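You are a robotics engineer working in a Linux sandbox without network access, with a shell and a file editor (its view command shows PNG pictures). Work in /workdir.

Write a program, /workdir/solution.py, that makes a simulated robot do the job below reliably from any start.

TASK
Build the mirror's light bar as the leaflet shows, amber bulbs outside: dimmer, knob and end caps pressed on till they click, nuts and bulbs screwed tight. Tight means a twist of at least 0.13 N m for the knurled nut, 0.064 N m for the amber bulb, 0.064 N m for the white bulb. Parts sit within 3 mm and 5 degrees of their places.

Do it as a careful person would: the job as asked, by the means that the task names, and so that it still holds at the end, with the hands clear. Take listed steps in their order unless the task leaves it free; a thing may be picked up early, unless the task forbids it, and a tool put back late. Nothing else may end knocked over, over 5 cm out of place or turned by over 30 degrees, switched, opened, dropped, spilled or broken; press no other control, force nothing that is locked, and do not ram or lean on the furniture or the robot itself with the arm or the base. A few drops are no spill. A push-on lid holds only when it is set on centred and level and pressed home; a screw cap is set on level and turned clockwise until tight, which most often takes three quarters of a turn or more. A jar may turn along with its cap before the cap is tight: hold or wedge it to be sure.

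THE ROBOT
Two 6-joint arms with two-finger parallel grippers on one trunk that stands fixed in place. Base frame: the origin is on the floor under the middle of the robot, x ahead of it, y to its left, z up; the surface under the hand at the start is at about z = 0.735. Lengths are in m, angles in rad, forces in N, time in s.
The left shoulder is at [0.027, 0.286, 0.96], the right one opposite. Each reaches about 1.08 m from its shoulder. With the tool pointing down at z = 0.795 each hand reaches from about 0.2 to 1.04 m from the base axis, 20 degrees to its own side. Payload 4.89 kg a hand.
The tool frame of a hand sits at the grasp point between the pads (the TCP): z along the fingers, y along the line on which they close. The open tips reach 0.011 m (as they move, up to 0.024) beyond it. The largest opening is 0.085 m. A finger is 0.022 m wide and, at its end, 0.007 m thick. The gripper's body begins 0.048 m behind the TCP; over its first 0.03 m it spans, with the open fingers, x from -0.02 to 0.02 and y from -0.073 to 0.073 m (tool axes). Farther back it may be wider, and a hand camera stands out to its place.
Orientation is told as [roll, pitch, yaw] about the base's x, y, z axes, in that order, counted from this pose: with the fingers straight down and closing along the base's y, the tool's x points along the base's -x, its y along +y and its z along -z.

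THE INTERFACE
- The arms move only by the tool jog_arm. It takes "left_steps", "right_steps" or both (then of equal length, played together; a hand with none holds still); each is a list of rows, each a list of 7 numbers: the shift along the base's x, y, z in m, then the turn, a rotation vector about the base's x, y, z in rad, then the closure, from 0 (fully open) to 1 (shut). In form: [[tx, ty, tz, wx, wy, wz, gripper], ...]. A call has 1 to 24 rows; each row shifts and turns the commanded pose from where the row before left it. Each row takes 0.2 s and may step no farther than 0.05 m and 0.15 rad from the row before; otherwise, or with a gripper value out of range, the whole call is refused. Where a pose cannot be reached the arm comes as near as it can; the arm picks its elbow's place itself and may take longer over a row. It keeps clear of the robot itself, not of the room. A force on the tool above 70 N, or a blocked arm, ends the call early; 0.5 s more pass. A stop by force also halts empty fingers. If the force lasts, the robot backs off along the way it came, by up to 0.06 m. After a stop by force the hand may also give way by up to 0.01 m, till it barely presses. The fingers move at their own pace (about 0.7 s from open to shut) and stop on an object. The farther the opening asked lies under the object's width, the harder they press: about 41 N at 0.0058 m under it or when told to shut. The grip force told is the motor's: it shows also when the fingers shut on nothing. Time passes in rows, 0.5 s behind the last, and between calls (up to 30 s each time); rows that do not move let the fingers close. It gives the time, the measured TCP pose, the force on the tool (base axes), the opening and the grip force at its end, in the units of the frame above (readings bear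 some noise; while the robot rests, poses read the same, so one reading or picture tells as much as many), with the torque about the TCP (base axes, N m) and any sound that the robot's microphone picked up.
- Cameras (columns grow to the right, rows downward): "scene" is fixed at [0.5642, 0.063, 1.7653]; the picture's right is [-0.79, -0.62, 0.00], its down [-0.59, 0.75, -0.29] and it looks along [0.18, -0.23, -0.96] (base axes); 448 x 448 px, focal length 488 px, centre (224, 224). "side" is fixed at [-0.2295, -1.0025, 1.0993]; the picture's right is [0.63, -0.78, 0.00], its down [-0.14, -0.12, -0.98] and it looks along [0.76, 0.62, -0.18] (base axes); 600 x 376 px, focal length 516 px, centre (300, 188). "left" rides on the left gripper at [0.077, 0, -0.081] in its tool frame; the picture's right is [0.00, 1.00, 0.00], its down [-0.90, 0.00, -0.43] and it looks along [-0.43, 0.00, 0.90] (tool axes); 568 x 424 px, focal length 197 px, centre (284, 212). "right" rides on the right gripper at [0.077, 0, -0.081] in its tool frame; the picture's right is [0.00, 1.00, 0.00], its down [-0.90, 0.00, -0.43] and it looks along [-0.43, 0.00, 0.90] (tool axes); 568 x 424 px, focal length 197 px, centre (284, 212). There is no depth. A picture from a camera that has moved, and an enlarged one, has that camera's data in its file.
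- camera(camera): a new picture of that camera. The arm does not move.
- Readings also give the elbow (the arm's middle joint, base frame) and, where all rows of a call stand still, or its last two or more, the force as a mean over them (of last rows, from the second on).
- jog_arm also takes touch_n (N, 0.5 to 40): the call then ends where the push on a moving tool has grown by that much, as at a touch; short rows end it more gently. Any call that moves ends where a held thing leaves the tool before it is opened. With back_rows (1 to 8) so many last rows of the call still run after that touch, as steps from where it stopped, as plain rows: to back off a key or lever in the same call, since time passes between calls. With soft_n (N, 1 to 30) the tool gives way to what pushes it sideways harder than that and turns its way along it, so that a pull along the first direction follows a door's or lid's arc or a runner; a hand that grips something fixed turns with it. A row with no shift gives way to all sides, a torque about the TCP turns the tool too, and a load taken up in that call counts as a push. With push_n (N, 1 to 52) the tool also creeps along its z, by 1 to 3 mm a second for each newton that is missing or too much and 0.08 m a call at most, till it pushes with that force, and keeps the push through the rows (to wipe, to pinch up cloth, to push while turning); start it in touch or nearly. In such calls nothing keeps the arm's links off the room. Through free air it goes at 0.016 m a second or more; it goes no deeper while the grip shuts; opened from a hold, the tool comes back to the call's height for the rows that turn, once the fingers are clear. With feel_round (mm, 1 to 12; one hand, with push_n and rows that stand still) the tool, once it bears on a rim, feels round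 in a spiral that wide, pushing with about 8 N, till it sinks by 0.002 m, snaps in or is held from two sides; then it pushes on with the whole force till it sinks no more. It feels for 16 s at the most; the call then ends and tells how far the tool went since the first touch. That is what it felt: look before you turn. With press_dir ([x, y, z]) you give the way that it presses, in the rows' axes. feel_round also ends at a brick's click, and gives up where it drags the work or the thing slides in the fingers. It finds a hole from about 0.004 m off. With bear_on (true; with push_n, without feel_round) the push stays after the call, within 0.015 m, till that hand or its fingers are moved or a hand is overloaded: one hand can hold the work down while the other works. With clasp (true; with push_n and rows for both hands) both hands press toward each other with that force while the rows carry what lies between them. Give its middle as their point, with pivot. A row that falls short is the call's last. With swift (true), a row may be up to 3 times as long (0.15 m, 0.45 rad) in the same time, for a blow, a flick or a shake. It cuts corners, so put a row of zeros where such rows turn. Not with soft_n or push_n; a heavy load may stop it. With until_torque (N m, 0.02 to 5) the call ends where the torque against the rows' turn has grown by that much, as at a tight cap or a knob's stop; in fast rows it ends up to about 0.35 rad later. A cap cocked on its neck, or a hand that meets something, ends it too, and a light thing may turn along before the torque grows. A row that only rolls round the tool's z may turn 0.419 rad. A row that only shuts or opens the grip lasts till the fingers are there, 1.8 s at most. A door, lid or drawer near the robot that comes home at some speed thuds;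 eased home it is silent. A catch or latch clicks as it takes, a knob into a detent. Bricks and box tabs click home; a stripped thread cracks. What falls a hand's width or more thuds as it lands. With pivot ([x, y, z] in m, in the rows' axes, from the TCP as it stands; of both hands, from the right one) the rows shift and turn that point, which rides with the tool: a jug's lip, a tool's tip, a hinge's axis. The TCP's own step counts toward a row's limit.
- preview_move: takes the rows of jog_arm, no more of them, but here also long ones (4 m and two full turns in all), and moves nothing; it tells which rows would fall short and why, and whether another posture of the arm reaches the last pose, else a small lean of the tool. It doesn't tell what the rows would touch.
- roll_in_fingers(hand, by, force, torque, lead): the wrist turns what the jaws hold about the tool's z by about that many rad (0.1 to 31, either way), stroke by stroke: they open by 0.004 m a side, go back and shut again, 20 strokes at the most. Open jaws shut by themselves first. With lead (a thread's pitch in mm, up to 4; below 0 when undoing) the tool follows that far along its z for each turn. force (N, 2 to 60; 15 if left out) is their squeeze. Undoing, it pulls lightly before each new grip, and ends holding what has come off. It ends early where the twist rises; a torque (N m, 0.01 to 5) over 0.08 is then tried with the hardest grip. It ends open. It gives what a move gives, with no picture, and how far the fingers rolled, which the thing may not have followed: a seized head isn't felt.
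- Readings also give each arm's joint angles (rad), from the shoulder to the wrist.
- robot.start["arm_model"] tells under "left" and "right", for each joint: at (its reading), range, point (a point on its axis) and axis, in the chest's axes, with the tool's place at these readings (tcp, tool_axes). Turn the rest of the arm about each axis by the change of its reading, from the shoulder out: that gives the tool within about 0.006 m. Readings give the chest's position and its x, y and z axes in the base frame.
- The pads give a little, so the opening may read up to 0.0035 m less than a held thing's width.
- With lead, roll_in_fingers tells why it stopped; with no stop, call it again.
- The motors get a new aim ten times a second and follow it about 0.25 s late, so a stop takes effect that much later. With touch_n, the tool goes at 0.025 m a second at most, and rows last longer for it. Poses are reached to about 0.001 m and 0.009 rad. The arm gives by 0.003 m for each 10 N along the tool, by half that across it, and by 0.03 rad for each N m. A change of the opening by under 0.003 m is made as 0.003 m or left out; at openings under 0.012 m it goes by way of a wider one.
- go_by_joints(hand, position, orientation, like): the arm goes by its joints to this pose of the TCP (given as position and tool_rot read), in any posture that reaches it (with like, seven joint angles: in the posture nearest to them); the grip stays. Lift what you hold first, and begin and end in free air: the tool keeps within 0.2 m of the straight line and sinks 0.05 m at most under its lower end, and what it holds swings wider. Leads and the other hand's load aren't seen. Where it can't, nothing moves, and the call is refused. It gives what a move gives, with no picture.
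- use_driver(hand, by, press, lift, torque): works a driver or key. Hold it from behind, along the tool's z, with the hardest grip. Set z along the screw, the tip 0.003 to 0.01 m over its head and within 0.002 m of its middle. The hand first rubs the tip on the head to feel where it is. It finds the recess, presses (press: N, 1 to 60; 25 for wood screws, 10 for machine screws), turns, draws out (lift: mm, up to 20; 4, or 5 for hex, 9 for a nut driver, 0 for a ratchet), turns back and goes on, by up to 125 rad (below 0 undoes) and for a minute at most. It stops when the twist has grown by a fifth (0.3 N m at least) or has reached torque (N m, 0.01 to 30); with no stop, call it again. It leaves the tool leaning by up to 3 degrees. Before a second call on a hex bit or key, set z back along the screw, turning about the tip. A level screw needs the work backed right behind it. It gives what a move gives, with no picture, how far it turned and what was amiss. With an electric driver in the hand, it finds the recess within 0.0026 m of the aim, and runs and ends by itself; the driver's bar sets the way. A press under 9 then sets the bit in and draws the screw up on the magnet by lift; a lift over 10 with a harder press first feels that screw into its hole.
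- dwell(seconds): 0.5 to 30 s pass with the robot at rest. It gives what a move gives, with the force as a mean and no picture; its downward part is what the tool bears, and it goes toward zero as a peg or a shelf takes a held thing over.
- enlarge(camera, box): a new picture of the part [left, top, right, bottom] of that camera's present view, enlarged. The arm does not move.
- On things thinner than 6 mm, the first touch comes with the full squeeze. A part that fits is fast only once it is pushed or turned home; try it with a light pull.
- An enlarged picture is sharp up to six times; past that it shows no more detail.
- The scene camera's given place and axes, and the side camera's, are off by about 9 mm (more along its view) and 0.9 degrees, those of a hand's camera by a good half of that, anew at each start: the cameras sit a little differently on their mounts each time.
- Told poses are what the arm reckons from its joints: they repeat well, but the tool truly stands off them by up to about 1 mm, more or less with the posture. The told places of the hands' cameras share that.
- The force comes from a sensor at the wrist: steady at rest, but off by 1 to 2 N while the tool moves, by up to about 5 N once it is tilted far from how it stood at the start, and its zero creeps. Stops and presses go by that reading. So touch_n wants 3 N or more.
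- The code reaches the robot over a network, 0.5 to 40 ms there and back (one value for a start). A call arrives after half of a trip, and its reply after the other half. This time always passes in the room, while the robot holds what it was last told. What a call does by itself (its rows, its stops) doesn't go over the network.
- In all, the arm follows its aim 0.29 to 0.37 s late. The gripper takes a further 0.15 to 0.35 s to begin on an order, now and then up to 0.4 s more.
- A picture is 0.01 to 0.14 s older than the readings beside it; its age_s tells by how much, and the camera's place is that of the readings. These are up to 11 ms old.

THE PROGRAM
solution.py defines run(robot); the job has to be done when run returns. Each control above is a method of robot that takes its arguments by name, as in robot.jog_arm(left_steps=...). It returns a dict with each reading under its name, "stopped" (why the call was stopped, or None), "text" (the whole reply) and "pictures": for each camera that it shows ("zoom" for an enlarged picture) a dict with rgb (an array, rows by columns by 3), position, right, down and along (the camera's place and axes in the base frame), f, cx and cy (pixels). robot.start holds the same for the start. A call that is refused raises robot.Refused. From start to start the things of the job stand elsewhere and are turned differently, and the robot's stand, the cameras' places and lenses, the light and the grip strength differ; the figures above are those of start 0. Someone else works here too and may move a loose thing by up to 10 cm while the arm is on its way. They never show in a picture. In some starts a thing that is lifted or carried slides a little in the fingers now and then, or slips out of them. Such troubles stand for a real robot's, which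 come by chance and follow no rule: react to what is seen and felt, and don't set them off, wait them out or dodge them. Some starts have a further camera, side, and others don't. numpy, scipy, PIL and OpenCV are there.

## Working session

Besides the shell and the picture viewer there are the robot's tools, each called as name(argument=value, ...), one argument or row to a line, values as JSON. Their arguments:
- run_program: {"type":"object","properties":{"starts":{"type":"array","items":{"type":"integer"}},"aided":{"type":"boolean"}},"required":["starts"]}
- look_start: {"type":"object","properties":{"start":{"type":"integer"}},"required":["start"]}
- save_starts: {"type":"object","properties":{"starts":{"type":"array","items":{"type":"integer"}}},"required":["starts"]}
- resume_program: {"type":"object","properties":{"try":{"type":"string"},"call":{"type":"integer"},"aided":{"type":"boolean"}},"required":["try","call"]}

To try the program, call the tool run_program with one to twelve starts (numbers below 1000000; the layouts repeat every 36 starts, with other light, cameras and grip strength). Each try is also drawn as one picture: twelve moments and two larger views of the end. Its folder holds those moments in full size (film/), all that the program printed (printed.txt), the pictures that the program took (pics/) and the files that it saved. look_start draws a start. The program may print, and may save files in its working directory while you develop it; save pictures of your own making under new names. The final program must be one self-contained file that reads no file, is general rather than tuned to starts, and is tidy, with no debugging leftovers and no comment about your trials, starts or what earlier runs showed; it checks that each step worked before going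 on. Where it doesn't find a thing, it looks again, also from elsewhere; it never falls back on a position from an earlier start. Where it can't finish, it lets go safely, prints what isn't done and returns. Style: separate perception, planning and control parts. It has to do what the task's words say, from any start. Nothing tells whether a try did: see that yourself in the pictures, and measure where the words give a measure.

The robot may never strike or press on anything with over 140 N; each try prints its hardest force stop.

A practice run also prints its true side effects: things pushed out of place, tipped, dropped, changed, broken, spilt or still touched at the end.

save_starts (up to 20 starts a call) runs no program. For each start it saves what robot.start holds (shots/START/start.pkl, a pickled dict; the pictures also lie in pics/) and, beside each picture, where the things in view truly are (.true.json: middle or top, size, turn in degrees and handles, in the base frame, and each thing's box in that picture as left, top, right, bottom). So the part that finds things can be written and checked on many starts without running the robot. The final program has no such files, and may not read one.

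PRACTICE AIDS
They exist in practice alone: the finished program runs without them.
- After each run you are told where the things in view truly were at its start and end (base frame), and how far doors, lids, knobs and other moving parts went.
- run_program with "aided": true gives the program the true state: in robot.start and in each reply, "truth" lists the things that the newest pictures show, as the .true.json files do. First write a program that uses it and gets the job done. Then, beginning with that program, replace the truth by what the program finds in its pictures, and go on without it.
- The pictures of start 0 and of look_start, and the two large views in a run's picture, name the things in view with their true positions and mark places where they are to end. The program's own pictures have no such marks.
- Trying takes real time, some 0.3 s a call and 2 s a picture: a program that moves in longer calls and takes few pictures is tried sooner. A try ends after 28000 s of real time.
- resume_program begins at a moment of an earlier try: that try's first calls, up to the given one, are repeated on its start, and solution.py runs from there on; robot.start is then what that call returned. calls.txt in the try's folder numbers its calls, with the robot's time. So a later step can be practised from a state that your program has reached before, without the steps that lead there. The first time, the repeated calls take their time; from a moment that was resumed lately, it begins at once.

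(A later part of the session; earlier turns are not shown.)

```bash
cd /workdir && cat src/20_view.py src/22_find.py
```

```text
# ======================================================================================================================
# PERCEPTION
# ======================================================================================================================

CAMERA_ON_TOOL = pose((0.077, 0, -0.0817), Rotation.from_matrix(
    np.array([[0, 1, 0], [-0.9026, 0, -0.4305], [-0.4305, 0, 0.9026]]).T).as_matrix())


class View:
    """A picture of a hand's camera, with the hand's pose. `mounts` holds each camera's pose on its tool."""

    def __init__(self, picture, hand, tool, opening, mounts):
        self.rgb = np.ascontiguousarray(picture["rgb"])
        self.f = float(picture["f"])
        self.centre = np.array([picture["cx"], picture["cy"]], float) - 0.5
        self.hand, self.tool, self.opening, self.mounts = hand, tool, opening, mounts
        self.size = np.array(self.rgb.shape[1::-1])
        self.smooth = cv2.GaussianBlur(self.rgb.astype(np.float32), (0, 0), 0.8)
        self.darkness = -(self.smooth.min(2) / 160) ** 1.25
        self.yellowness = self.smooth @ np.array([0.5, 0.5, -1], np.float32) / 120 + 0.7 * self.darkness
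        self.masked_for, self.mask = None, None

    @property
    def clear(self):
        """A mask of the pixels that the gripper surely leaves free."""
        mount = self.mounts[self.hand]
        if self.masked_for is not mount:
            margin = 0.006 if mount is CAMERA_ON_TOOL else 0.0012
            self.masked_for, self.mask = mount, np.ones(self.rgb.shape[:2], np.uint8)
            for points in gripper_pieces(self.opening)[:7]:
                grown = (points[:, None] + margin * np.vstack([np.eye(3), -np.eye(3)])).reshape(-1, 3)
                self.paint(self.mask, apply(self.tool, grown), 0)
        return self.mask

    @cached_property
    def tints(self):
        """For each colour of the kit, and for the bare bench, how much each pixel has it (0 to 1)."""
        r, g, b = self.smooth[::3, ::3].reshape(-1, 3).T
        greyish = (b > 0.99 * r) & (b > 0.96 * g) & (b < 1.45 * r) & (g > 75) & (g < 205)
        bench = np.median(np.c_[r, g, b][greyish], 0) if greyish.any() else np.array([135, 146, 154], np.float32)
        red, light, blue = np.moveaxis(np.log(self.smooth / bench + 0.03), 2, 0)
        warm, yellow = red - light, light - blue
        plain = ramp(np.abs(warm) + np.abs(yellow), 0.42, 0.26)
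        tape = ramp(light, 0.1, 0.2) * ramp(warm, 0.2, 0.15) * ramp(np.abs(yellow - 0.45), 0.35, 0.25)
        return {"black": ramp(light, -0.2, -0.8) * plain,
                "brass": ramp(yellow, 0.38, 0.52) * ramp(warm, 0.05, 0.15),
                "amber": ramp(yellow, 0.55, 0.8) * ramp(warm, 0.12, 0.2) * ramp(light, -0.7, -0.4),
                "wood": ramp(yellow, 0.2, 0.28) * ramp(warm, 0.1, 0.16),
                "green": ramp(warm, -0.2, -0.32) * ramp(yellow, 0.0, 0.1),
                "white": ramp(light, 0.08, 0.26) * ramp(np.abs(warm - 0.06) + np.abs(yellow - 0.05), 0.22, 0.11),
                "bare": np.maximum(tape, ramp(light, -0.68, -0.55) * ramp(light + 2 * np.maximum(warm, -0.05), 0.36, 0.28)
                                   * ramp(np.abs(warm + 0.03), 0.17, 0.12) * ramp(np.abs(yellow - 0.07), 0.22, 0.16))}

    @property
    def camera(self):
        return self.tool @ self.mounts[self.hand]

    def pixels(self, in_camera):
        return self.centre + self.f * in_camera[..., :2] / np.maximum(in_camera[..., 2:], 0.005)

    def project(self, points):
        return self.pixels(apply(inverse(self.camera), points))

    def on_plane(self, pixels, z):
        rays = np.concatenate([(pixels - self.centre) / self.f, np.ones_like(pixels[..., :1])], -1)
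        rays = rays @ self.camera[:3, :3].T
        return self.camera[:3, 3] + rays * (z - self.camera[2, 3]) / np.minimum(rays[..., 2:], -1e-3)

    def scale(self, point):
        """Pixels for each metre at a point."""
        return self.f / max(apply(inverse(self.camera), point)[2], 0.02)

    def sample(self, image, pixels, nearest=False):
        values = cv2.remap(image, np.atleast_2d(pixels[..., 0]).astype(np.float32),
                           np.atleast_2d(pixels[..., 1]).astype(np.float32),
                           cv2.INTER_NEAREST if nearest else cv2.INTER_LINEAR, borderMode=cv2.BORDER_CONSTANT)
        return values if pixels.ndim > 2 else values[0]

    def ink(self, pixels, tones):
        """Along each row of pixels, what is higher within a piece of that row's tone than around it."""
        darkness, yellowness = self.sample(self.darkness, pixels), self.sample(self.yellowness, pixels)
        return np.sign(tones)[:, None] * np.where(np.abs(tones)[:, None] == YELLOW, yellowness, darkness)

    def beside(self, solids):
        """A mask of the pixels that neither the gripper nor any of some solids covers."""
        mask, to_camera = self.clear.copy(), inverse(self.camera)
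        for solid in solids:
            if apply(to_camera, solid.points)[:, 2].max() > 0.01:
                self.paint(mask, solid.points, 0)
        return mask

    def shows(self, points):
        return self.sample(self.clear, self.project(points), nearest=True) > 0

    def around(self, points, solids):
        """Those of some solids that overlap a set of points in the picture, or nearly do."""
        pixels, margin = self.project(points), 0.006 * self.scale(points[0])
        low, high = pixels.min(0) - margin, pixels.max(0) + margin
        spans = ((solid, self.project(solid.points)) for solid in solids)
        return [solid for solid, span in spans if np.all(span.max(0) > low) and np.all(span.min(0) < high)]

    def paint(self, image, points, value):
        """Fill the outline of a convex set of points."""
        hull = cv2.convexHull(np.clip(self.project(points), -2e4, 2e4).astype(np.float32))
        cv2.fillConvexPoly(image, np.round(hull * 16).astype(np.int32), value, shift=4)


@dataclass
class Edges:
    """Points of a shape's outline, with where the picture shows them."""
    points: np.ndarray
    normals: np.ndarray
    found: np.ndarray
    tried: int


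def visible_outline(view, shape, to_camera, blockers):
    """Points, normals and tones of the outlines of a shape that nothing hides."""
    def project(points):
        return view.pixels(apply(to_camera, points))

    eye = inverse(to_camera)[:3, 3]
    rows = [np.zeros((0, 6))]
    for piece in shape.solids + shape.bores:
        is_bore = isinstance(piece, Bore)
        if not piece.tone or (is_bore and not piece.faces(eye)):
            continue
        if not is_bore and apply(to_camera, piece.points)[:, 2].min() < 0.01:
            continue
        points, normals = piece.outline(project, 3.0)
        keep = np.all((project(points) > 2) & (project(points) < view.size - 3), 1)
        for other in shape.solids + blockers:
            if not keep.any():
                break
            if other is not piece and not (is_bore and other is piece.piece):
                limit = np.inf if other.tone == piece.tone and not is_bore else 0.997
                keep[keep] = ~(other.entry(eye, points[keep], 0.0002) < limit)
        rows.append(np.c_[points, normals, np.full(len(points), piece.tone)][keep])
    rows = np.vstack(rows)
    return rows[:, :3], rows[:, 3:5], rows[:, 5]


def find_edges(view, shape, to_camera, reach, blockers=(), in_hand=False):
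    """Search the picture across a shape's outline, up to `reach` to either side."""
    points, normals, tones = visible_outline(view, shape, to_camera, list(blockers))
    if not len(points):
        return Edges(points, normals, np.zeros((0, 2)), 0)
    in_camera = apply(to_camera, points)
    pixels = view.pixels(in_camera)
    widths = np.maximum(reach * view.f / in_camera[:, 2], 2.5)[:, None]
    offsets = np.arange(-np.ceil(widths.max()) - 2, np.ceil(widths.max()) + 2.1, 0.5)
    line = pixels[:, None] + offsets[:, None] * normals[:, None]
    along = normals[:, None, ::-1] * (1, -1)
    ink = sum(view.ink(line + k * along, tones) for k in (-1, 0, 1)) / 3
    free = view.sample(np.ones_like(view.clear) if in_hand else view.clear, line, nearest=True) > 0
    free &= np.all((line > 1) & (line < view.size - 2), 2)
    drop = (ink[:, :-4] - ink[:, 4:]) * (free[:, :-4] & free[:, 4:])
    offsets = offsets[2:-2]
    peaks = (drop >= np.roll(drop, 1, 1)) & (drop >= np.roll(drop, -1, 1)) & (np.abs(offsets) <= widths)
    merit = np.sqrt(np.maximum(drop, 0)) * peaks * (1 - 0.5 * (offsets / widths) ** 2)
    best = np.clip(merit.argmax(1), 1, len(offsets) - 2)
    rows = np.arange(len(points))
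    before, top, after = drop[rows, best - 1], drop[rows, best], drop[rows, best + 1]
    offset = offsets[best] + 0.25 * (before - after) / np.minimum(before - 2 * top + after, -1e-6)
    seen = free[:, free.shape[1] // 2]
    good = seen & (top > 0.045) & (merit[rows, best] > 0)
    return Edges(points[good], normals[good], (pixels + offset[:, None] * normals)[good], int(seen.sum()))


@dataclass
class Sighting:
    """A shape in a view; `to_camera` gives its pose in the camera's frame for the numbers being fitted."""
    view: View
    shape: Shape
    to_camera: callable
    blockers: tuple = ()
    in_hand: bool = False


@dataclass
class Fit:
    x: np.ndarray
    support: float
    count: int
    spread: np.ndarray


def fit_edges(sightings, sigmas, reaches):
    """Find the numbers, near zero within their sigmas, that lay the shapes' outlines on the pictures' edges."""
    sigmas = np.asarray(sigmas, float)
    x, normal = np.zeros(len(sigmas)), np.eye(len(sigmas))
    for reach in reaches:
        edges = [find_edges(s.view, s.shape, s.to_camera(x * sigmas), reach, s.blockers, s.in_hand) for s in sightings]
        tried = sum(e.tried for e in edges)
        if sum(len(e.points) for e in edges) < 8:
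            return Fit(x * sigmas, 0.0, 0, sigmas)
        scales = np.concatenate([s.view.f / apply(s.to_camera(x * sigmas), e.points)[:, 2]
                                 for s, e in zip(sightings, edges)])

        def misses(x):
            return np.concatenate([
                np.sum((s.view.pixels(apply(s.to_camera(x * sigmas), e.points)) - e.found) * e.normals, 1)
                for s, e in zip(sightings, edges)])

        noise = np.hypot(0.7, 0.0002 * scales)
        miss = misses(x)
        jacobian = np.array([(misses(x + 1e-3 * axis) - miss) * 1e3 for axis in np.eye(len(x))]).T
        step = np.zeros(len(x))
        for width in np.geomspace(0.7, 0.2, 6):
            weight = 1 / (1 + ((miss + jacobian @ step) / np.maximum(width * reach * scales, 0.6)) ** 2) ** 2
            weight /= 4 * noise ** 2
            normal = jacobian.T @ (weight[:, None] * jacobian) + np.eye(len(x))
            step = -np.linalg.solve(normal, jacobian.T @ (weight * miss) + x)
        x = x + step
    close = np.abs(misses(x)) < np.hypot(1.0, 0.0004 * scales)
    return Fit(x * sigmas, close.sum() / max(tried, 1), int(close.sum()),
               np.sqrt(np.diag(np.linalg.inv(normal))) * sigmas)


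class Grid:
    """A patch of the bench in square cells, rows along x and columns along y."""

    def __init__(self, low, high, cell=0.002):
        self.low, self.cell = np.array(low[:2], float), cell
        xs, ys = (np.arange(a, b, cell) for a, b in zip(low[:2], high[:2]))
        self.xy = np.stack(np.meshgrid(xs, ys, indexing="ij"), -1)
        self.shape = self.xy.shape[:2]

    def index(self, points):
        cells = np.round((np.asarray(points)[..., :2] - self.low) / self.cell).astype(int)
        return tuple(np.clip(cells[..., k], 0, self.shape[k] - 1) for k in (0, 1))

    def pixels(self, view, z):
        return view.project(np.dstack([self.xy, np.full(self.shape, z)]))

    def footprint(self, points):
        mask = np.zeros(self.shape, np.uint8)
        hull = cv2.convexHull(((points[:, 1::-1] - self.low[::-1]) / self.cell).astype(np.float32))
        cv2.fillConvexPoly(mask, np.round(hull * 16).astype(np.int32), 1, shift=4)
        return mask > 0

    def kernel(self, test, reach):
        """An averaging filter over the cells, at (x, y) in mm from its middle, that pass the test."""
        span = np.arange(-int(reach * MM / self.cell) - 1, int(reach * MM / self.cell) + 2) * self.cell / MM
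        mask = test(*np.meshgrid(span, span, indexing="ij")).astype(np.float32)
        return mask / mask.sum()

    def annulus(self, inner, outer):
        return self.kernel(lambda x, y: (np.hypot(x, y) >= inner) & (np.hypot(x, y) <= outer), outer)

    def peaks(self, score, least, apart, count):
        """Cells where a score has its highest local tops."""
        size = 2 * int(apart / self.cell) + 1
        cells = np.argwhere((score >= cv2.dilate(score, np.ones((size, size)))) & (score > least))
        return [tuple(c) for c in sorted(cells, key=lambda c: -score[tuple(c)])[:count]]


BENCH = Grid((0.36, -0.9), (1.26, 0.6))


def correlate(image, kernel):
    return cv2.filter2D(image, -1, kernel[:, :], borderType=cv2.BORDER_REPLICATE)


def flat(xy, yaw=0.0, height=0.0):
    return pose((xy[0], xy[1], TABLE + height), turn(UP * yaw))


# For the long parts: the places and the height of their holes, and the radii of a hole's core and of its rim.
HOLE_ROWS = {"rail": (SOCKETS, SOCKET_TOP - 1, 5, (9.5, 12)),
             "cover": (SOCKETS, COVER_HEIGHT - 1, 11, (17, 23)),
             "rack": (RACK_HOLES, RACK_TOP, 5, (10, 16))}


def hole_contrast(view, kind, grid):
    """How much each cell looks like one of a long part's dark holes."""
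    _, height, core, rim = HOLE_ROWS[kind]
    pixels = grid.pixels(view, TABLE + height * MM)
    ink = -np.log(view.sample(view.smooth.min(2), pixels) + 40)
    seen = view.sample(np.ones_like(view.clear), pixels, nearest=True)
    ring = correlate(ink, grid.annulus(*rim))
    uneven = np.sqrt(np.maximum(correlate(ink * ink, grid.annulus(*rim)) - ring ** 2, 0))
    return (correlate(ink, grid.annulus(0, core)) - ring - 0.7 * uneven) * cv2.erode(seen, np.ones((11, 11)))


def hole_rows(view, kind):
    """Guesses (contrast, pose) at a long part, from a row of dark holes in one picture; two of them may be hidden."""
    places = np.array(HOLE_ROWS[kind][0]) * MM
    score = hole_contrast(view, kind, BENCH)
    loose = np.clip(cv2.dilate(score, np.ones((3, 3))), 0, 0.8)
    guesses = []
    for a, b in itertools.combinations([BENCH.xy[spot] for spot in BENCH.peaks(score, 0.3, 0.012, 30)], 2):
        for first, last in itertools.combinations(places, 2):
            along = (b - a) / (last - first)
            if abs(np.linalg.norm(along) - 1) < 0.06:
                holes = a + (places - first)[:, None] * along
                guesses.append((loose[BENCH.index(holes)].sum(), flat(holes.mean(0), heading(along * np.sign(along[1])))))
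    return guesses


def fit_on_bench(views, shape, guess, reaches, sigmas=(0.01, 0.01, 0.0003, 1e-5, 1e-5, 0.1), others=()):
    """Refine a pose among other solids, in turns about the base's axes. Gives the pose and the fit."""
    def placed(x):
        return pose(guess[:3, 3] + x[:3], turn(x[3:]) @ guess[:3, :3])

    points, back = apply(guess, shape.points), inverse(guess)
    fit = fit_edges([Sighting(view, shape, lambda x, to_camera=inverse(view.camera): to_camera @ placed(x),
                              [solid.moved(back) for solid in view.around(points, others)])
                     for view in views], sigmas, np.array(reaches) * MM)
    return placed(fit.x), fit


def long_part_guesses(views, kind):
    """Pairs of a pose and the view that suggests it, the likeliest first."""
    guesses = sorted(((*guess, view) for view in views for guess in hole_rows(view, kind)), key=lambda g: -g[0])
    return [guess[1:] for guess in guesses]


def find_rail(views):
    """The rail's rough pose, or None. Each picture is taken by itself, so the cameras need no calibration."""
    for guess, view in long_part_guesses(views, "rail")[:60]:
        place, fit = fit_on_bench([view], SHAPES["rail"], guess, (6, 3, 2, 1.5), (0.01, 0.01, 0.005, 0.01, 0.01, 0.05))
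        if fit.support > 0.7 and fit.count > 100:
            return flat(place[:2, 3], heading(place[:, 0]))
    return None
```

```bash
cd /workdir && cat src/24_parts.py src/26_calibrate.py src/28_scene.py
```

```text
@dataclass(eq=False)
class Thing:
    kind: str
    pose: np.ndarray
    merit: float = 1.0

    @property
    def shape(self):
        return SHAPES[self.kind]

    @property
    def middle(self):
        return apply(self.pose, self.shape.middle)

    @property
    def points(self):
        return apply(self.pose, self.shape.points)

    @property
    def upright(self):
        return self.pose[2, 2] > 0.9

    def solids(self, tone=None):
        return self.shape.at(self.pose, tone)

    def overlaps(self, other):
        """Whether one of the two has its middle, or much of its main piece, within the other's main piece."""
        def inside(a, b):
            points = apply(inverse(b.pose) @ a.pose, (a.shape.solids[0].points + a.shape.middle) / 2)
            planes = b.shape.solids[0].planes
            return np.mean(np.all(points @ planes[:, :3].T + planes[:, 3] < 0, 1)) > 0.15
        return inside(self, other) or inside(other, self)


def lattice(xs, ys, zs):
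    return np.array(list(itertools.product(xs, ys, zs))) * MM


def bulb_marks(tint):
    return [(tint, lathe([(14, 4), (8, 12)], count=10), 1), ("white", lathe([(5, -20), (4, -32)], count=6), 0.6)]


# Points within each kind of part, with the tint that pictures show there and its weight; below 0: they don't show it.
MARKS = {
    "cover": [("bare", lattice(np.linspace(-180, 180, 19), (-20, 20), (20,)), -1)],
    "rack": [("wood", lattice(np.linspace(-144, 144, 19), (-14, 14), (22,)), 1)],
    "dimmer": [("green", lattice((-17, -8, 0, 8, 17), (-9, 0, 9), (4, 9, 14)), 1)],
    "cap": [("black", lattice((-24, -12, 0, 12, 24), (-4, 4), (5, 14, 23)), 1)],
    "nut": [("brass", lathe([(5, 4), (5, 10)], count=8), 1)],
    "knob": [("black", lathe([(8, 4), (8, 12)], count=8), 1)],
    "sleeve": [("black", lathe([(14.5, 7), (14.5, 15)], count=12), 1)],
    "rosette": [("brass", circle(18.8, 6, count=20), 1), ("brass", circle(4, 5, count=6), -0.7)],
    "amber bulb": bulb_marks("amber"),
    "white bulb": bulb_marks("white"),
}


def resting(kind, roll):
    """A part's pose on the bench, with its middle over the origin, when it is rolled about its own x axis."""
    axes, shape = turn(EX * roll), SHAPES[kind]
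    return pose(np.r_[-(axes @ shape.middle)[:2], -(shape.points @ axes.T)[:, 2].min()], axes)


# How each kind may rest on the bench: the roll, the number of headings to try over a full turn, and how likely it is.
RESTS = {
    "dimmer": [(90 * DEG, 24, 1.0), (0, 24, 0.95)],
    "cap": [(90 * DEG, 24, 1.0), (0, 24, 1.0)],
    "nut": [(0, 1, 1.0), (90 * DEG, 12, 0.85)],
    "knob": [(0, 1, 1.0), (90 * DEG, 12, 0.85)],
    "sleeve": [(0, 1, 1.0), (90 * DEG, 24, 0.9)],
    "rosette": [(0, 1, 1.0)],
    "amber bulb": [(90 * DEG - BULB_LEAN, 24, 1.0)],
    "white bulb": [(90 * DEG - BULB_LEAN, 24, 1.0)],
}


def tint_map(masks, tint, grid, height):
    """Where all of some views show a tint in their masked pixels, on a level plane over the bench."""
    lack, count = np.zeros((2, *grid.shape), np.float32)
    for view, mask in masks.items():
        pixels = grid.pixels(view, TABLE + height)
        seen = view.sample(mask, pixels, nearest=True)
        lack += (1 - view.sample(view.tints[tint], pixels)) ** 2 * seen
        count += seen
    return (1 - np.sqrt(lack / np.maximum(count, 1))) * (count > 0)


def stencil(grid, points):
    """A filter that takes the mean over some places around a cell."""
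    cells = np.round(points[:, :2] / grid.cell).astype(int)
    reach = np.abs(cells).max()
    kernel = np.zeros((2 * reach + 1,) * 2, np.float32)
    np.add.at(kernel, tuple((cells + reach).T), 1 / len(cells))
    return kernel


def guess_parts(masks, kind, grid):
    """Guesses at parts of a kind: where their tints fill their footprint, but not its surroundings."""
    guesses = []
    for roll, headings, likely in RESTS[kind]:
        rest = resting(kind, roll)
        height = apply(rest, SHAPES[kind].middle)[2]
        maps = {tint: tint_map(masks, tint, grid, height) for tint in {mark[0] for mark in MARKS[kind]}}
        rim, outward = SHAPES[kind].solids[0].moved(rest).outline(lambda points: points[:, :2], 0.004)
        marks = [(tint, apply(rest, points), weight) for tint, points, weight in MARKS[kind]]
        marks.append((marks[0][0], rim + 0.007 * np.c_[outward, 0 * rim[:, 0]], -sum(max(m[2], 0) for m in marks)))
        yaws = np.arange(headings) * 2 * np.pi / headings
        scores = np.array([sum(weight * correlate(maps[tint], stencil(grid, points @ turn(UP * yaw).T))
                               for tint, points, weight in marks) for yaw in yaws])
        for cell in grid.peaks(scores.max(0), 0.15, 0.012, 40):
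            yaw = yaws[scores[(slice(None), *cell)].argmax()]
            for reverse in (0, np.pi) if kind == "dimmer" and roll else (0,):
                guesses.append(Thing(kind, flat(grid.xy[cell], yaw + reverse) @ rest, likely))
    return guesses


def settle_guess(views, guess):
    """Shift and turn a guess over the bench to where its outline has the most contrast."""
    shifts = lattice(range(-12, 13, 2), range(-12, 13, 2), (0,))
    about, scored = pose(guess.middle), []
    for yaw in (0,) if guess.upright and guess.kind not in ("cap", "dimmer") else np.arange(-3, 4) * 14 * DEG:
        place, score = about @ pose(axes=turn(UP * yaw)) @ inverse(about) @ guess.pose, np.zeros(len(shifts))
        for view in best_views(views, guess, 4):
            points, normals, tones = visible_outline(view, guess.shape, inverse(view.camera) @ place, [])
            if len(points):
                pixels = view.project(apply(place, points)[:, None] + shifts)
                step = normals[:, None] * max(0.002 * view.scale(guess.middle), 2)
                score += np.clip(view.ink(pixels - step, tones) - view.ink(pixels + step, tones), 0, 0.3).mean(0)
        scored.append((score.max(), shifted(place, shifts[score.argmax()])))
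    return Thing(guess.kind, max(scored, key=lambda pair: pair[0])[1])


def purity(views, thing, others):
    """How well the pictures show a part's tints where it stands (0 to 1); None where no picture shows the place."""
    shares = []
    for view in views:
        hiding, eye = view.around(thing.points, others), view.camera[:3, 3]
        share = 1.0
        for tint, points, weight in MARKS[thing.kind]:
            points = apply(thing.pose, points)
            seen = view.shows(points)
            for solid in hiding:
                seen &= solid.entry(eye, points, 0.001) > 0.97
            if seen.mean() < 0.5:
                break
            found = view.sample(view.tints[tint], view.project(points[seen])).mean()
            share *= 1 - abs(weight) * (1 - found if weight > 0 else found)
        else:
            shares.append(share)
    return float(np.median(shares)) if shares else None


def best_views(views, thing, count):
    """The nearest views that show all of a part."""
    showing = [view for view in views if view.shows(thing.points[::7]).mean() > 0.9]
    return sorted(showing, key=lambda view: -view.scale(thing.middle))[:count]


def refit_part(views, guess, others, reaches=(4, 3, 2, 1.5)):
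    """A part fitted to the pictures from a guess; its merit tells how well edges and tints agree with it."""
    views = best_views(views, guess, 6)
    if not views:
        return Thing(guess.kind, guess.pose, 0.0)
    loose = (0.003, 0.15, 0.15, 0.3) if "bulb" in guess.kind else (0.0003, 1e-5, 1e-5, 0.2)
    place, fit = fit_on_bench(views, guess.shape, guess.pose, reaches, (0.005, 0.005, *loose), others)
    fitted = Thing(guess.kind, place)
    fitted.merit = fit.support * np.sqrt(purity(views, fitted, others) or 0) * (1 - 0.25 / len(views) ** 2)
    return fitted


def find_long_part(views, kind, others):
    """The cover or the rack among other solids, or None."""
    guesses, fitted = [], []
    for guess, _ in long_part_guesses(views, kind):
        if len(guesses) < 10 and all(gap(guess, other) > 0.02 for other in guesses):
            guesses.append(guess)
            place, fit = fit_on_bench(views, SHAPES[kind], guess, (6, 3, 2, 1.5), others=others)
            if fit.support > 0.35:
                fitted.append(Thing(kind, place, fit.support * (purity(views, Thing(kind, place), others) or 0) ** 2))
    return max(fitted, key=lambda thing: thing.merit, default=None)


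def find_parts(views, wanted, known, grid=BENCH):
    """The best matches to the wanted parts (a list of kinds) that stand apart from the known things."""
    others = [solid for thing in known for solid in thing.solids()]
    masks = {view: view.beside(others) for view in views}
    guesses = [guess for kind in set(wanted) for guess in guess_parts(masks, kind, grid)]
    guesses += [Thing(kind, rack.pose @ pose((x * MM, 0, RACK_TOP * MM + 0.04)))
                for rack in known if rack.kind == "rack" for x in RACK_HOLES for kind in set(wanted) if "bulb" in kind]
    fitted = []
    for guess in guesses:
        if not any(map(guess.overlaps, known)) and (purity(best_views(views, guess, 6), guess, others) or 0) > 0.2:
            fitted.append(refit_part(views, settle_guess(views, guess), others))
            fitted[-1].merit *= guess.merit
    found, wanted = [], list(wanted)
    for thing in sorted(fitted, key=lambda thing: -thing.merit):
        if thing.merit > 0.4 and thing.kind in wanted and not any(map(thing.overlaps, found + known)):
            found.append(thing)
            wanted.remove(thing.kind)
    return found


def socket_sightings(view, rail):
    """Pairs of a socket's mouth on the rail and the pixel where a dark hole shows near its expected place."""
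    for x in SOCKETS:
        mouth = np.array([x, 0, SOCKET_TOP - 1]) * MM
        near = Grid(apply(rail, mouth) - 0.036, apply(rail, mouth) + 0.036, 0.001)
        for spot in near.peaks(hole_contrast(view, "rail", near), 0.2, 0.1, 1):
            yield mouth, view.project(np.r_[near.xy[spot], TABLE + mouth[2]])


def aim_camera(views, rail):
    """Correct one camera's mount roughly, so that the sockets' mouths agree among its views. Gives the rail's pose."""
    mounts, hand = views[0].mounts, views[0].hand
    sigmas = np.array([0.006] * 3 + [0.01] * 3 + [0.01, 0.01, 0.0002, 0.02])
    mouths = [(view, *pair) for view in views for pair in socket_sightings(view, rail)]

    def misses(x):
        mount, place = mounts[hand] @ nudge(x * sigmas), slid(rail, (x * sigmas)[6:])
        return np.concatenate([x] + [(view.pixels(apply(inverse(view.tool @ mount) @ place, mouth)) - pixel) / 2
                                     for view, mouth, pixel in mouths])

    x = least_squares(misses, np.zeros(len(sigmas)), loss="soft_l1").x * sigmas
    mounts[hand] = mounts[hand] @ nudge(x)
    return slid(rail, x[6:])


def calibrate(views, things, reaches):
    """Fit the cameras' mounts and the poses of some long parts to the edges in all views. Gives the fit's support."""
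    mounts = views[0].mounts

    def mount(x, hand):
        return mounts[hand] @ nudge(x[6 * HANDS.index(hand):])

    def place(x, k):
        return slid(things[k].pose, x[12 + 4 * k:])

    sightings = [Sighting(view, thing.shape, lambda x, v=view, k=k: inverse(v.tool @ mount(x, v.hand)) @ place(x, k),
                          things[0].shape.at(inverse(thing.pose) @ things[0].pose) if k else ())
                 for view in views for k, thing in enumerate(things)]
    fit = fit_edges(sightings, ([0.005] * 3 + [0.01] * 3) * 2 + [0.01, 0.01, 0.0002, 0.02] * len(things),
                    np.array(reaches) * MM)
    mounts.update({hand: mount(fit.x, hand) for hand in {view.hand for view in views}})
    for k, thing in enumerate(things):
        thing.pose = place(fit.x, k)
    return fit.support


def morph(image, operation, size):
    """Open or close a map with a disc of some cells across."""
    return cv2.morphologyEx(image.astype(np.uint8), operation, cv2.getStructuringElement(cv2.MORPH_ELLIPSE, (size, size))) > 0


def map_bench(views, solids):
    """Two maps: the heights of whatever stands on the bench besides some known solids, and where the bench is firm."""
    masks = {view: morph(view.beside(solids), cv2.MORPH_ERODE, 7).astype(np.uint8) for view in views}

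    def tally(height, slant=np.inf):
        seen, bare = np.zeros((2, *BENCH.shape), np.float32)
        for view, mask in masks.items():
            pixels, eye = BENCH.pixels(view, TABLE + height), view.camera[:3, 3]
            shown = view.sample(mask, pixels, nearest=True) * (eye[0] - BENCH.xy[..., 0] < slant * (eye[2] - TABLE))
            seen += shown
            bare += shown * view.sample(view.tints["bare"], pixels)
        return seen, bare

    def covered(height):
        seen, bare = tally(height)
        return (seen > 0) & (bare < np.clip(0.3 * seen, 0.7, 1.5))

    def massive(cells):
        return binary_fill_holes(morph(morph(cells, cv2.MORPH_OPEN, 5), cv2.MORPH_CLOSE, 15))

    seen, bare = tally(0, slant=0.8)
    open_bench = morph(bare > 0.7 * np.maximum(seen, 1), cv2.MORPH_OPEN, 9)
    front = np.where(open_bench.any(0), open_bench.argmax(0), BENCH.shape[0])
    on_bench = np.arange(BENCH.shape[0])[:, None] >= grey_opening(front, size=121, mode="nearest") + 2
    marked = on_bench & covered(0)
    standing, heights = massive(marked), np.zeros(BENCH.shape, np.float32)
    for level in np.array([6, 12, 20, 30, 42, 56, 72, 90, 115, 145, 180]) * MM:
        heights[standing] = level
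        standing &= massive(covered(level) & standing)
    return heights, on_bench & ~morph(marked, cv2.MORPH_CLOSE, 25)


class Scene:
    """What is known of the bench: the rail with the parts built on, the loose things and the clutter around them."""

    def __init__(self):
        self.rail = None
        self.built = []
        self.loose = []
        self.clutter = np.full(BENCH.shape, 0.11, np.float32)
        self.firm = np.zeros(BENCH.shape, bool)

    @property
    def assembly(self):
        """The rail and the built parts, whose poses are kept in the rail's frame."""
        if self.rail is None:
            return []
        return [Thing("rail", self.rail)] + [Thing(part.kind, self.rail @ part.pose) for part in self.built]

    def things(self, without=()):
        return self.assembly + [thing for thing in self.loose if thing not in without]

    def solids(self, without=()):
        return [solid for thing in self.things(without) for solid in thing.solids()]

    def heights(self, without=()):
        heights = self.clutter.copy()
        for solid in self.solids(without):
            cells = BENCH.footprint(solid.points)
            tops = np.clip(solid.top(BENCH.xy[cells]), solid.points[:, 2].min(), solid.points[:, 2].max())
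            heights[cells] = np.maximum(heights[cells], tops - TABLE)
        return heights
```

```bash
cd /workdir && cat src/40_arm.py src/42_space.py src/44_plan.py src/60_hand.py
```

```text
# ======================================================================================================================
# PLANNING
# ======================================================================================================================

def tool_axes(yaw, tilt=0.0):
    """The tool's axes when it points down, turned by yaw, then tilted about its closing line (camera up: positive)."""
    return turn(UP * yaw) @ DOWN @ turn(EY * tilt)


class Arm:
    """Kinematics of one arm in its usual posture (elbow up). The left arm is the mirror image of the right one."""

    def __init__(self, start, hand):
        model = start["arm_model"][hand]
        self.mirror = np.array([1.0, 1.0 if hand == "right" else -1.0, 1.0])
        base, shoulder, _, elbow, wrist, bend, flange = np.array(model["point"])
        across, tcp = unit(model["axis"][1]), np.array(model["tcp"])
        self.base = base + start["chest position"]
        self.upper, self.fore = (np.linalg.norm(np.cross(b - a, across)) for a, b in ((shoulder, elbow), (elbow, wrist)))
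        self.offset = abs((bend - base) @ across)
        self.link = abs((flange - bend) @ unit(model["axis"][5]))
        self.tool = abs((tcp - bend) @ unit(model["tool_axes"][2]))
        self.limits = np.delete(np.array(model["range"]), 2, 0) + np.array([[0.15, -0.1]] * 5 + [[0.08, -0.08]])
        self.limits[4] = 0.4, np.pi - 0.4

    def wrist(self, tools):
        """For tool poses of any leading shape: the wrist's centre, the base's angle and the axes of the wrist's links."""
        z = tools[..., :3, 2] * self.mirror
        centre = (tools[..., :3, 3] - self.base) * self.mirror - self.tool * z
        swing = np.arctan2(centre[..., 1], centre[..., 0]) - np.arcsin(
            np.minimum(self.offset / np.hypot(centre[..., 0], centre[..., 1]), 1))
        across = np.stack([-np.sin(swing), np.cos(swing), 0 * swing], -1)
        return centre, swing, across, unit(np.cross(z, across))

    def wrist_skin(self, tools):
        """Points on the underside of the wrist's links."""
        centre, _, across, link = self.wrist(tools)
        middles = np.stack([centre - a * self.link * link - b * self.offset * across
                            for a, b in ((0, 0), (0.5, 0), (1, 0), (1, 0.5), (1, 1))], -2)
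        around = 0.055 * unit(np.vstack([circle(1, 0, count=4), circle(1, -1, count=4), -UP]))
        return ((self.base + self.mirror * middles)[..., None, :] + around).reshape(*tools.shape[:-2], -1, 3)

    def solve(self, tools):
        """Joint angles for tool poses of any leading shape; NaN where a pose is out of reach."""
        x, z = tools[..., :3, 0] * self.mirror, tools[..., :3, 2] * self.mirror
        centre, swing, across, link = self.wrist(tools)
        with np.errstate(invalid="ignore"):
            ahead = np.cross(across, UP)
            wrist = centre - self.link * link
            out, high = np.sum(wrist * ahead, -1), wrist[..., 2]
            elbow = np.arccos((out ** 2 + high ** 2 - self.upper ** 2 - self.fore ** 2) / (2 * self.upper * self.fore))
            lift = np.arctan2(out, high) - np.arctan2(self.fore * np.sin(elbow), self.upper + self.fore * np.cos(elbow))
            dip = np.arctan2(-link[..., 2], np.sum(link * ahead, -1))
            spin = np.arctan2(-np.sum(x * np.cross(z, link), -1), -np.sum(x * link, -1))
            joints = np.stack([swing, lift, elbow, lift + elbow - dip, np.arccos(np.sum(z * across, -1)), spin], -1)
            inside = np.all((joints >= self.limits[:, 0]) & (joints <= self.limits[:, 1]), -1)
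        return np.where(inside[..., None], joints, np.nan)

    def reaches(self, tools):
        return np.isfinite(self.solve(tools)[..., 0])

    def forward(self, joints):
        """The tool's pose at some joint angles."""
        swing, lift, elbow, wrist, bend, spin = joints
        ahead = np.array([np.cos(swing), np.sin(swing), 0])
        across = np.cross(UP, ahead)
        at_elbow = self.upper * (np.sin(lift) * ahead + np.cos(lift) * UP)
        at_wrist = at_elbow + self.fore * (np.sin(lift + elbow) * ahead + np.cos(lift + elbow) * UP)
        dip = lift + elbow - wrist
        link = np.cos(dip) * ahead - np.sin(dip) * UP
        centre = at_wrist + self.offset * across + self.link * link
        z = np.cos(bend) * across + np.sin(bend) * np.cross(across, link)
        x = -np.cos(spin) * link - np.sin(spin) * np.cross(z, link)
        x, z = x * self.mirror, z * self.mirror
        return pose(self.base + self.mirror * centre + self.tool * z, np.c_[x, np.cross(z, x), z])

    def sweep(self, start, goal, pace=1.0):
        """Tool poses along the straight way in joint space, at most `pace` times a row's step apart."""
        count = 2
        while True:
            shares = np.linspace(0, 1, count + 1)[1:, None]
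            tools = [self.forward(q) for q in np.vstack([start, start + shares * (goal - start)])]
            worst = max(max(gap(a, b) / 0.045, np.linalg.norm(turn_vector(b @ inverse(a))) / 0.14)
                        for a, b in zip(tools, tools[1:]))
            if worst <= pace:
                return tools[1:]
            count = int(count * worst / pace) + 1


class Space:
    """How far any point is from the bench and from what stands on it, given a map of heights."""
    LEVELS = np.r_[np.arange(0, 48, 2), np.arange(48, 80, 4), np.arange(80, 140, 10), np.arange(140, 361, 20)] * MM

    def __init__(self, heights):
        self.heights = heights
        layers = [np.full(BENCH.shape, 0.3, np.float32)]
        for level, rise in zip(self.LEVELS, np.diff(self.LEVELS, prepend=-0.002)):
            beside = cv2.distanceTransform((heights <= max(level - rise / 2, 0)).astype(np.uint8), cv2.DIST_L2, 5)
            layers.append(np.minimum((beside - 0.5) * BENCH.cell, layers[-1] + rise, dtype=np.float32))
        self.layers = np.stack(layers[1:], -1)

    def distance(self, points, bench_weight=1.0):
        """The distance from the bench itself counts `bench_weight` times: it is known best."""
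        z = points[..., 2] - TABLE
        level = np.interp(z, self.LEVELS, np.arange(len(self.LEVELS)))
        below = np.minimum(level.astype(int), len(self.LEVELS) - 2)
        i, j = BENCH.index(points)
        low, high = self.layers[i, j, below], self.layers[i, j, below + 1]
        return np.minimum(low + (level - below) * (high - low) + np.maximum(z - self.LEVELS[-1], 0), bench_weight * z)

    def clearance(self, arm, tools, body, bench_weight=1.0):
        """For a stack of tool poses, the least distance of the wrist and of a body (points in the tool's frame)."""
        parts = np.array_split(tools, len(tools) // 200 + 1)
        return np.concatenate([self.distance(np.concatenate([apply(part, body), arm.wrist_skin(part)], 1),
                                             bench_weight).min(1) for part in parts])


def raised(arm, tool, height):
    """A tool pose lifted to a height, and drawn toward the arm's base as far as its reach needs."""
    inward = unit((arm.base - tool[:3, 3]) * (1, 1, 0))
    for drawn in np.arange(0, 0.3, 0.01):
        lifted = shifted(tool, UP * max(height - tool[2, 3], 0) + drawn * inward)
        if arm.reaches(lifted):
            return lifted
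    return tool


def plan_route(arm, space, joints, goal, body):
    """Tool poses along the lowest clear way from some joint angles to a goal; a pose comes twice at each corner."""
    start, end = arm.forward(joints), arm.solve(goal)
    if np.isnan(end[0]):
        raise Setback("a place is out of reach")
    ends = space.clearance(arm, np.array([start, goal]), body)
    routes = []
    for height in min(start[2, 3], goal[2, 3]) + np.array([0, 0.03, 0.06, 0.09, 0.13, 0.18, 0.25, 0.33]):
        corners = [arm.solve(raised(arm, tool, height)) for tool in (start, goal) if tool[2, 3] < height - 0.005]
        corners = [joints] + [q for q in corners if np.isfinite(q[0])] + [end]
        route = [tool for a, b in zip(corners, corners[1:]) for tool in arm.sweep(a, b) + [arm.forward(b)]]
        fine = np.array([tool for a, b in zip(corners, corners[1:]) for tool in arm.sweep(a, b, 0.3)])
        wanted = np.minimum.reduce([np.full(len(fine), 0.022)] + [
            near - 0.003 + 0.3 * np.linalg.norm(fine[:, :2, 3] - tool[:2, 3], axis=1)
            for near, tool in zip(ends, (start, goal))])
        routes.append(((space.clearance(arm, fine, body) - wanted).min(), route))
        if routes[-1][0] >= 0:
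            return route
    spare, route = max(routes, key=lambda r: r[0])
    if spare < -0.015:
        raise Setback("no clear way leads there")
    return route


def viewpoint(arm, space, target, choices, distance):
    """The first clear tool pose in reach, with one of the given axes, whose camera has the target in free view."""
    line = np.array([-np.sin(0.27), 0, np.cos(0.27)])
    inward = unit((arm.base - target) * (1, 1, 0))
    tools = np.array([pose(target + share * distance * inward - axes @ (CAMERA_ON_TOOL[:3, 3] + distance * line), axes)
                      for share in (0, 0.15, 0.3, 0.45, 0.6) for axes in choices])
    seen = np.array([apply(inverse(tool @ CAMERA_ON_TOOL), target) for tool in tools])
    across, down = seen[:, 0] / seen[:, 2], seen[:, 1] / seen[:, 2]
    tools = tools[arm.reaches(tools) & (np.abs(across) < 0.7) & (down > -0.65) & (down < 0.15)]
    tools = tools[space.clearance(arm, tools, gripper_skin(FULL_OPENING)) > 0.015] if len(tools) else tools
    return tools[0] if len(tools) else None


@dataclass
class Seat:
    """A part's place in the rail's frame; `entry` is how far above it the part first meets the rail's fittings."""
    kind: str
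    x: float
    height: float
    entry: float

    @property
    def pose(self):
        return pose((self.x * MM, 0, self.height * MM), turn(UP * np.pi / 2) if self.kind == "cap" else None)

    def __str__(self):
        return f"the {self.kind} at {self.x:+.0f} mm"


# The leaflet's steps, in their order.
LEAFLET = [
    [Seat("dimmer", 0, BASE_TOP, 8)],
    [Seat("cover", 0, BASE_TOP, 32)],
    [Seat("nut", x, COVER_TOP, 11) for x in STUDS],
    [Seat("knob", 0, COVER_TOP + 3, 11)] + [Seat("cap", x, BASE_TOP, 11) for x in CAP_PLACES],
    [Seat("rosette", x, COVER_TOP, 29) for x in SOCKETS],
    [Seat("sleeve", x, COVER_TOP + 10, 19) for x in SOCKETS],
    [Seat(f"{colour} bulb", x, 110, 20) for colour, x in zip(("amber", "white", "white", "amber"), SOCKETS)],
]

BOXES = ("dimmer", "cap", "cover")
TILTS = np.array([0, -12, 12, -25, 25, -37, 37, -45, 45, -53, 53]) * DEG
YAWS = np.arange(24) * 15 * DEG
TIP_ROOM = 0.0018
HOVER = 0.045


@dataclass
class Move:
    """How a hand takes a part (`grasp` is the tool's pose in the part's frame) and where it puts it."""
    hand: str
    grasp: np.ndarray
    width: float
    opening: float
    cost: float
    goal: np.ndarray = None
    final: bool = False


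def grip_axes(thing):
    """Axes of the tool whose pads would lie flat on a part, or touch it on a diameter."""
    axes = thing.pose[:3, :3]
    if "bulb" in thing.kind:
        every = [turn(UP * yaw) @ turn(EX * roll * DEG) @ tool_axes(0, tilt)
                 for yaw in YAWS for roll in (0, -18, 18, -28, 28) for tilt in TILTS]
        return [a for a in every if abs(a[:, 1] @ axes[:, 2]) < 0.42]
    if thing.kind in BOXES:
        sides = {"cover": (1,), "dimmer": (0, 1), "cap": (0, 1, 2)}[thing.kind]
        yaws = [heading(sign * axes[:, k]) - np.pi / 2 for k in sides if abs(axes[2, k]) < 0.5 for sign in (1, -1)]
    elif abs(axes[2, 2]) > 0.7:
        yaws = YAWS
    else:
        yaws = heading(axes[:, 2]) + np.array([0, np.pi])
    return [tool_axes(yaw, tilt) for yaw in yaws for tilt in TILTS]


def grips(thing, up):
    """Triples (tool pose, width, cost) of grips whose tips stay off the ground, now and when `up` points up."""
    main, points, centre = apply(thing.pose, thing.shape.solids[0].points), thing.points, thing.middle
    deepest = 0.6 * thing.shape.middle[2]
    choices = [(shift * MM, deepest) for shift in (range(-100, 101, 20) if thing.kind == "cover" else (0, -4.5, 4.5))]
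    if "bulb" in thing.kind:
        centre, deepest, choices = thing.pose[:3, 3], 0.014, [(0, 0.014), (0, 0.005)]
    floors = [(normal, (points @ normal).min() + TIP_ROOM) for normal in (UP, thing.pose[:3, :3] @ up)]
    for axes, (shift, depth) in itertools.product(grip_axes(thing), choices):
        x, y, z = axes.T
        width = 2 * GLOBE * MM if "bulb" in thing.kind else round(np.ptp(main @ y), 3)
        start = centre + shift * (unit(x * (1, 1, 0)) if thing.kind == "cover" else x)
        for normal, level in floors:
            corner = start @ normal - 0.011 * abs(normal @ x) - (width / 2 + 0.0105) * abs(normal @ y)
            depth = min(depth, (corner - level) / max(-normal @ z, 0.05))
        if depth > 0.002:
            off_centre = (shift / 0.06) ** 2 if thing.kind == "cover" else abs(shift) / 0.02
            cost = (0.6 * (angle_between(z, -UP) / (45 * DEG)) ** 2 + 2 * abs(y[2]) + off_centre
                    + ramp(depth, min(deepest, 0.008), 0.0))
            yield pose(start + (depth - finger_reach(width)) * z, axes), width, cost


def way_out(tools):
    """The direction in which open fingers leave a part: as nearly upward as they can without brushing it."""
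    closing = tools[..., :3, 1]
    return unit(UP - closing * closing[..., 2:])


def strain(arm, tools, rise):
    """A cost for working at some tool poses and above them; infinite where that is out of reach."""
    joints, above = arm.solve(tools), arm.solve(shifted(tools, rise))
    cost = ramp(np.minimum(joints[..., 2], above[..., 2]), 0.75, 0.25) + 0.5 * ramp(np.abs(joints[..., 5]), 1.4, 3.0)
    return np.where(np.isfinite(cost), cost, np.inf)


def crowding(arm, space, tools, opening):
    """A cost for having the open gripper at some tool poses; infinite where it would touch something."""
    body = gripper_skin(round(opening, 3))
    room = np.minimum(space.clearance(arm, tools, body, 5),
                      space.clearance(arm, shifted(tools, 0.02 * way_out(tools)), body, 5))
    return np.where(room > 0.0008, 3 * ramp(room, 0.008, 0.0) ** 2, np.inf)


def picks(arms, space, thing, up):
    """The ways to take a part that are in reach and clear, the best first."""
    options, moves = list(grips(thing, up)), []
    for (hand, arm), width in itertools.product(arms.items(), {width for _, width, _ in options}):
        tools, costs = (np.array([option[k] for option in options if option[1] == width]) for k in (0, 2))
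        costs = costs + strain(arm, tools, HOVER * way_out(tools))
        tools, costs = tools[np.isfinite(costs)], costs[np.isfinite(costs)]
        if len(tools):
            openings = width + np.array([0.014, 0.007])
            extra = np.array([crowding(arm, space, tools, opening) for opening in openings]) + [[0], [0.5]]
            moves += [Move(hand, inverse(thing.pose) @ tool, width, openings[k], cost)
                      for tool, k, cost in zip(tools, extra.argmin(0), costs + extra.min(0)) if np.isfinite(cost)]
    return sorted(moves, key=lambda move: move.cost)


def deliveries(arms, space, moves, goals, most_tilt, rise):
    """For each goal that one of the moves can take its part to, the best such move."""
    best = {}
    for hand, width in {(move.hand, move.width) for move in moves}:
        own = [move for move in moves if (move.hand, move.width) == (hand, width)]
        tools = np.array(goals)[:, None] @ np.array([move.grasp for move in own])
        tilts = np.arccos(np.clip(-tools[..., 2, 2], -1, 1))
        costs = [move.cost for move in own] + strain(arms[hand], tools, rise * UP) + 0.6 * (tilts / (45 * DEG)) ** 2
        costs[(tilts > most_tilt) | (np.abs(tools[..., 2, 1]) > 0.6)] = np.inf
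        ranked = np.argsort(costs, axis=1)[:, :max(1200 // len(goals), 6)]
        pairs = [(g, m) for g, row in enumerate(ranked) for m in row if np.isfinite(costs[g, m])]
        if pairs:
            extras = crowding(arms[hand], space, shifted([tools[pair] for pair in pairs], 0.005 * UP), width + 0.007)
            for (g, m), extra in zip(pairs, extras):
                if costs[g, m] + extra < (best[g].cost if g in best else np.inf):
                    best[g] = replace(own[m], cost=costs[g, m] + extra, goal=goals[g])
    return sorted(best.values(), key=lambda move: move.cost)


def laid(thing, up):
    """A part's pose on the bench, with its middle over the origin, when the direction `up` of its own frame is up."""
    axes = Rotation.align_vectors([UP], [up])[0].as_matrix()
    return pose(np.r_[-(axes @ thing.shape.middle)[:2], -(thing.shape.points @ axes.T)[:, 2].min()], axes)


def next_ups(thing):
    """Directions of a part's own frame that may be up when it is set down again, the more useful first."""
    now = thing.pose[2, :3]
    if "bulb" in thing.kind:
        spins = YAWS[::6] if thing.upright else [heading(now)]
        return [turn(UP * spin) @ (np.cos(BULB_LEAN), 0, np.sin(BULB_LEAN)) for spin in spins]
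    if now[2] < -0.7:
        return [EY, -EY]
    return [UP] if thing.upright else [UP, unit(now * (1, 1, 0))]


class Planner:
    """Finds the next move that brings one part nearer to its seat."""

    def __init__(self, arms, scene, thing):
        self.arms, self.scene, self.thing = arms, scene, thing
        self.space = Space(scene.heights([thing]))

    def to_seat(self, thing, seat):
        """The best move straight to the seat, or None."""
        if not (thing.upright or "bulb" in thing.kind):
            return None
        goals = [self.scene.rail @ seat.pose @ pose(axes=turn(UP * yaw))
                 for yaw in ((0, np.pi) if thing.kind in BOXES else YAWS)]
        if thing.kind == "cover":
            goals = [min(goals, key=lambda goal: angle_between(goal[:3, 0], thing.pose[:3, 0]))]
        most_tilt = {"cover": 26, "rosette": 26, "sleeve": 38, "amber bulb": 76, "white bulb": 76}.get(thing.kind, 1)
        moves = deliveries(self.arms, self.space, picks(self.arms, self.space, thing, UP), goals, most_tilt * DEG,
                           seat.entry * MM + 0.03)
        return replace(moves[0], final=True) if moves else None

    def spots(self, near):
        """Places on the bench with room for the part and for the fingers around it."""
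        radius = np.linalg.norm(self.thing.shape.points - self.thing.shape.middle, axis=1).max()
        firm = cv2.distanceTransform(self.scene.firm.astype(np.uint8), cv2.DIST_L2, 5) * BENCH.cell
        room = np.minimum(self.space.layers[..., 0], firm + 0.008) - radius
        merit = np.minimum(room, 0.045) - 0.1 * np.linalg.norm(BENCH.xy - near, axis=-1)
        return [BENCH.xy[cell] for cell in BENCH.peaks(np.where(room > 0.014, merit, -1).astype(np.float32), -0.5, 0.03, 8)]

    def to_bench(self, thing, up, spots):
        """Moves that set a part down again at one of some spots, the best first; likelier spots are favoured."""
        moves, rest = picks(self.arms, self.space, thing, up)[:150], laid(thing, up)
        ranked = []
        for rank, spot in enumerate(spots):
            found = deliveries(self.arms, self.space, moves, [flat(spot, yaw) @ rest for yaw in YAWS], 56 * DEG, HOVER)
            round_one = up @ UP > 0.9 and thing.kind not in BOXES
            ranked += [replace(move, cost=move.cost + 0.15 * rank) for move in found[:1 if round_one else 24]]
            if len(ranked) >= 40:
                break
        return sorted(ranked, key=lambda move: move.cost)

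    def toward(self, seat, thing=None, stops=2):
        """The first of the moves that lead to the seat by way of so many stops at most, with their whole cost; or None."""
        thing = thing or self.thing
        best = self.to_seat(thing, seat)
        if not stops or thing.kind == "cover" or (best and best.cost < 4):
            return best
        spots = self.spots((0.66, apply(self.scene.rail, seat.pose[:3, 3])[1] / 3))
        for further, up in itertools.product(range(stops), next_ups(thing)):
            tried = []
            for move in self.to_bench(thing, up, spots):
                if len(tried) >= (3 if further else 10) or (best and best.cost < move.cost + 3):
                    break
                if all(gap(move.goal, other) > 0.02 or np.linalg.norm(turn_vector(move.goal @ inverse(other))) > 0.7
                       for other in tried):
                    tried.append(move.goal)
                    rest = self.toward(seat, Thing(thing.kind, move.goal), further)
                    if rest and (not best or move.cost + rest.cost + 1.5 < best.cost):
                        best = replace(move, cost=move.cost + rest.cost + 1.5)
            if best and best.cost < 9:
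                break
        return best


# ======================================================================================================================
# CONTROL
# ======================================================================================================================

WIDE_BOX = [95, 36, 473, 318]


class Link:
    """The robot, with its newest readings and what is known of its cameras' mounts."""

    def __init__(self, robot):
        self.robot, self.reply = robot, robot.start
        self.mounts = {name: CAMERA_ON_TOOL for name in HANDS}

    def move(self, control, **arguments):
        """Work a control. Gives the reason for an early stop, or None."""
        try:
            self.reply = getattr(self.robot, control)(**arguments)
        except self.robot.Refused as refusal:
            raise Setback(f"the robot refused {control}: {refusal}") from None
        return self.reply["stopped"]


class Hand:
    """One arm with its gripper and its camera."""

    def __init__(self, link, name):
        self.link, self.name = link, name
        self.arm = Arm(link.robot.start, name)
        self.side = 1 if name == "left" else -1
        self.asked = FULL_OPENING
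        self.load = np.zeros((0, 3))

    def reading(self, what):
        return np.array(self.link.reply[f"{self.name}_{what}"], float)

    @property
    def tool(self):
        return pose(self.reading("position"), Rotation.from_euler("xyz", self.reading("tool_rot")).as_matrix() @ DOWN)

    @property
    def opening(self):
        return float(self.reading("opening"))

    def jog(self, tools, **options):
        """Pass through tool poses, a row for each. Gives the reason for an early stop, or None."""
        path, closure = [self.tool, *tools], float(np.clip(1 - self.asked / FULL_OPENING, 0, 1))
        rows = [[*map(float, b[:3, 3] - a[:3, 3]), *map(float, turn_vector(b @ inverse(a))), closure]
                for a, b in zip(path, path[1:])]
        for first in range(0, len(rows), 24):
            if stop := self.link.move("jog_arm", **{f"{self.name}_steps": rows[first:first + 24]}, **options):
                return stop
        return None

    def stay(self, rows, **options):
        return self.jog([self.tool] * rows, **options)

    def line(self, goal, step=0.015, **options):
        start = self.tool
        shift, twist = goal[:3, 3] - start[:3, 3], turn_vector(goal @ inverse(start))
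        count = int(max(np.linalg.norm(shift) / step, np.linalg.norm(twist) / 0.1)) + 1
        return self.jog([pose(start[:3, 3] + share * shift, turn(share * twist) @ start[:3, :3])
                         for share in np.r_[np.linspace(0, 1, count + 1)[1:], 1]], **options)

    def travel(self, goal, space):
        body = np.vstack([gripper_skin(round(self.opening, 3)), self.load])
        route = plan_route(self.arm, space, np.delete(self.reading("joint angles"), 2), goal, body)
        if stop := self.jog(route + [goal]):
            raise Setback(f"the {self.name} arm was stopped on its way: {stop}")

    def park(self, space):
        place = pose((0.42, self.side * 0.57, 1.08), DOWN)
        if gap(self.tool, place) > 0.03:
            self.travel(place, space)

    def set_opening(self, opening):
        opening = min(opening, FULL_OPENING)
        if opening != self.asked:
            self.asked = opening
            self.stay(2)

    def look(self, box=WIDE_BOX):
        picture = self.link.robot.enlarge(camera=self.name, box=box)["pictures"]["zoom"]
        return View(picture, self.name, self.tool, self.opening, self.link.mounts)
```

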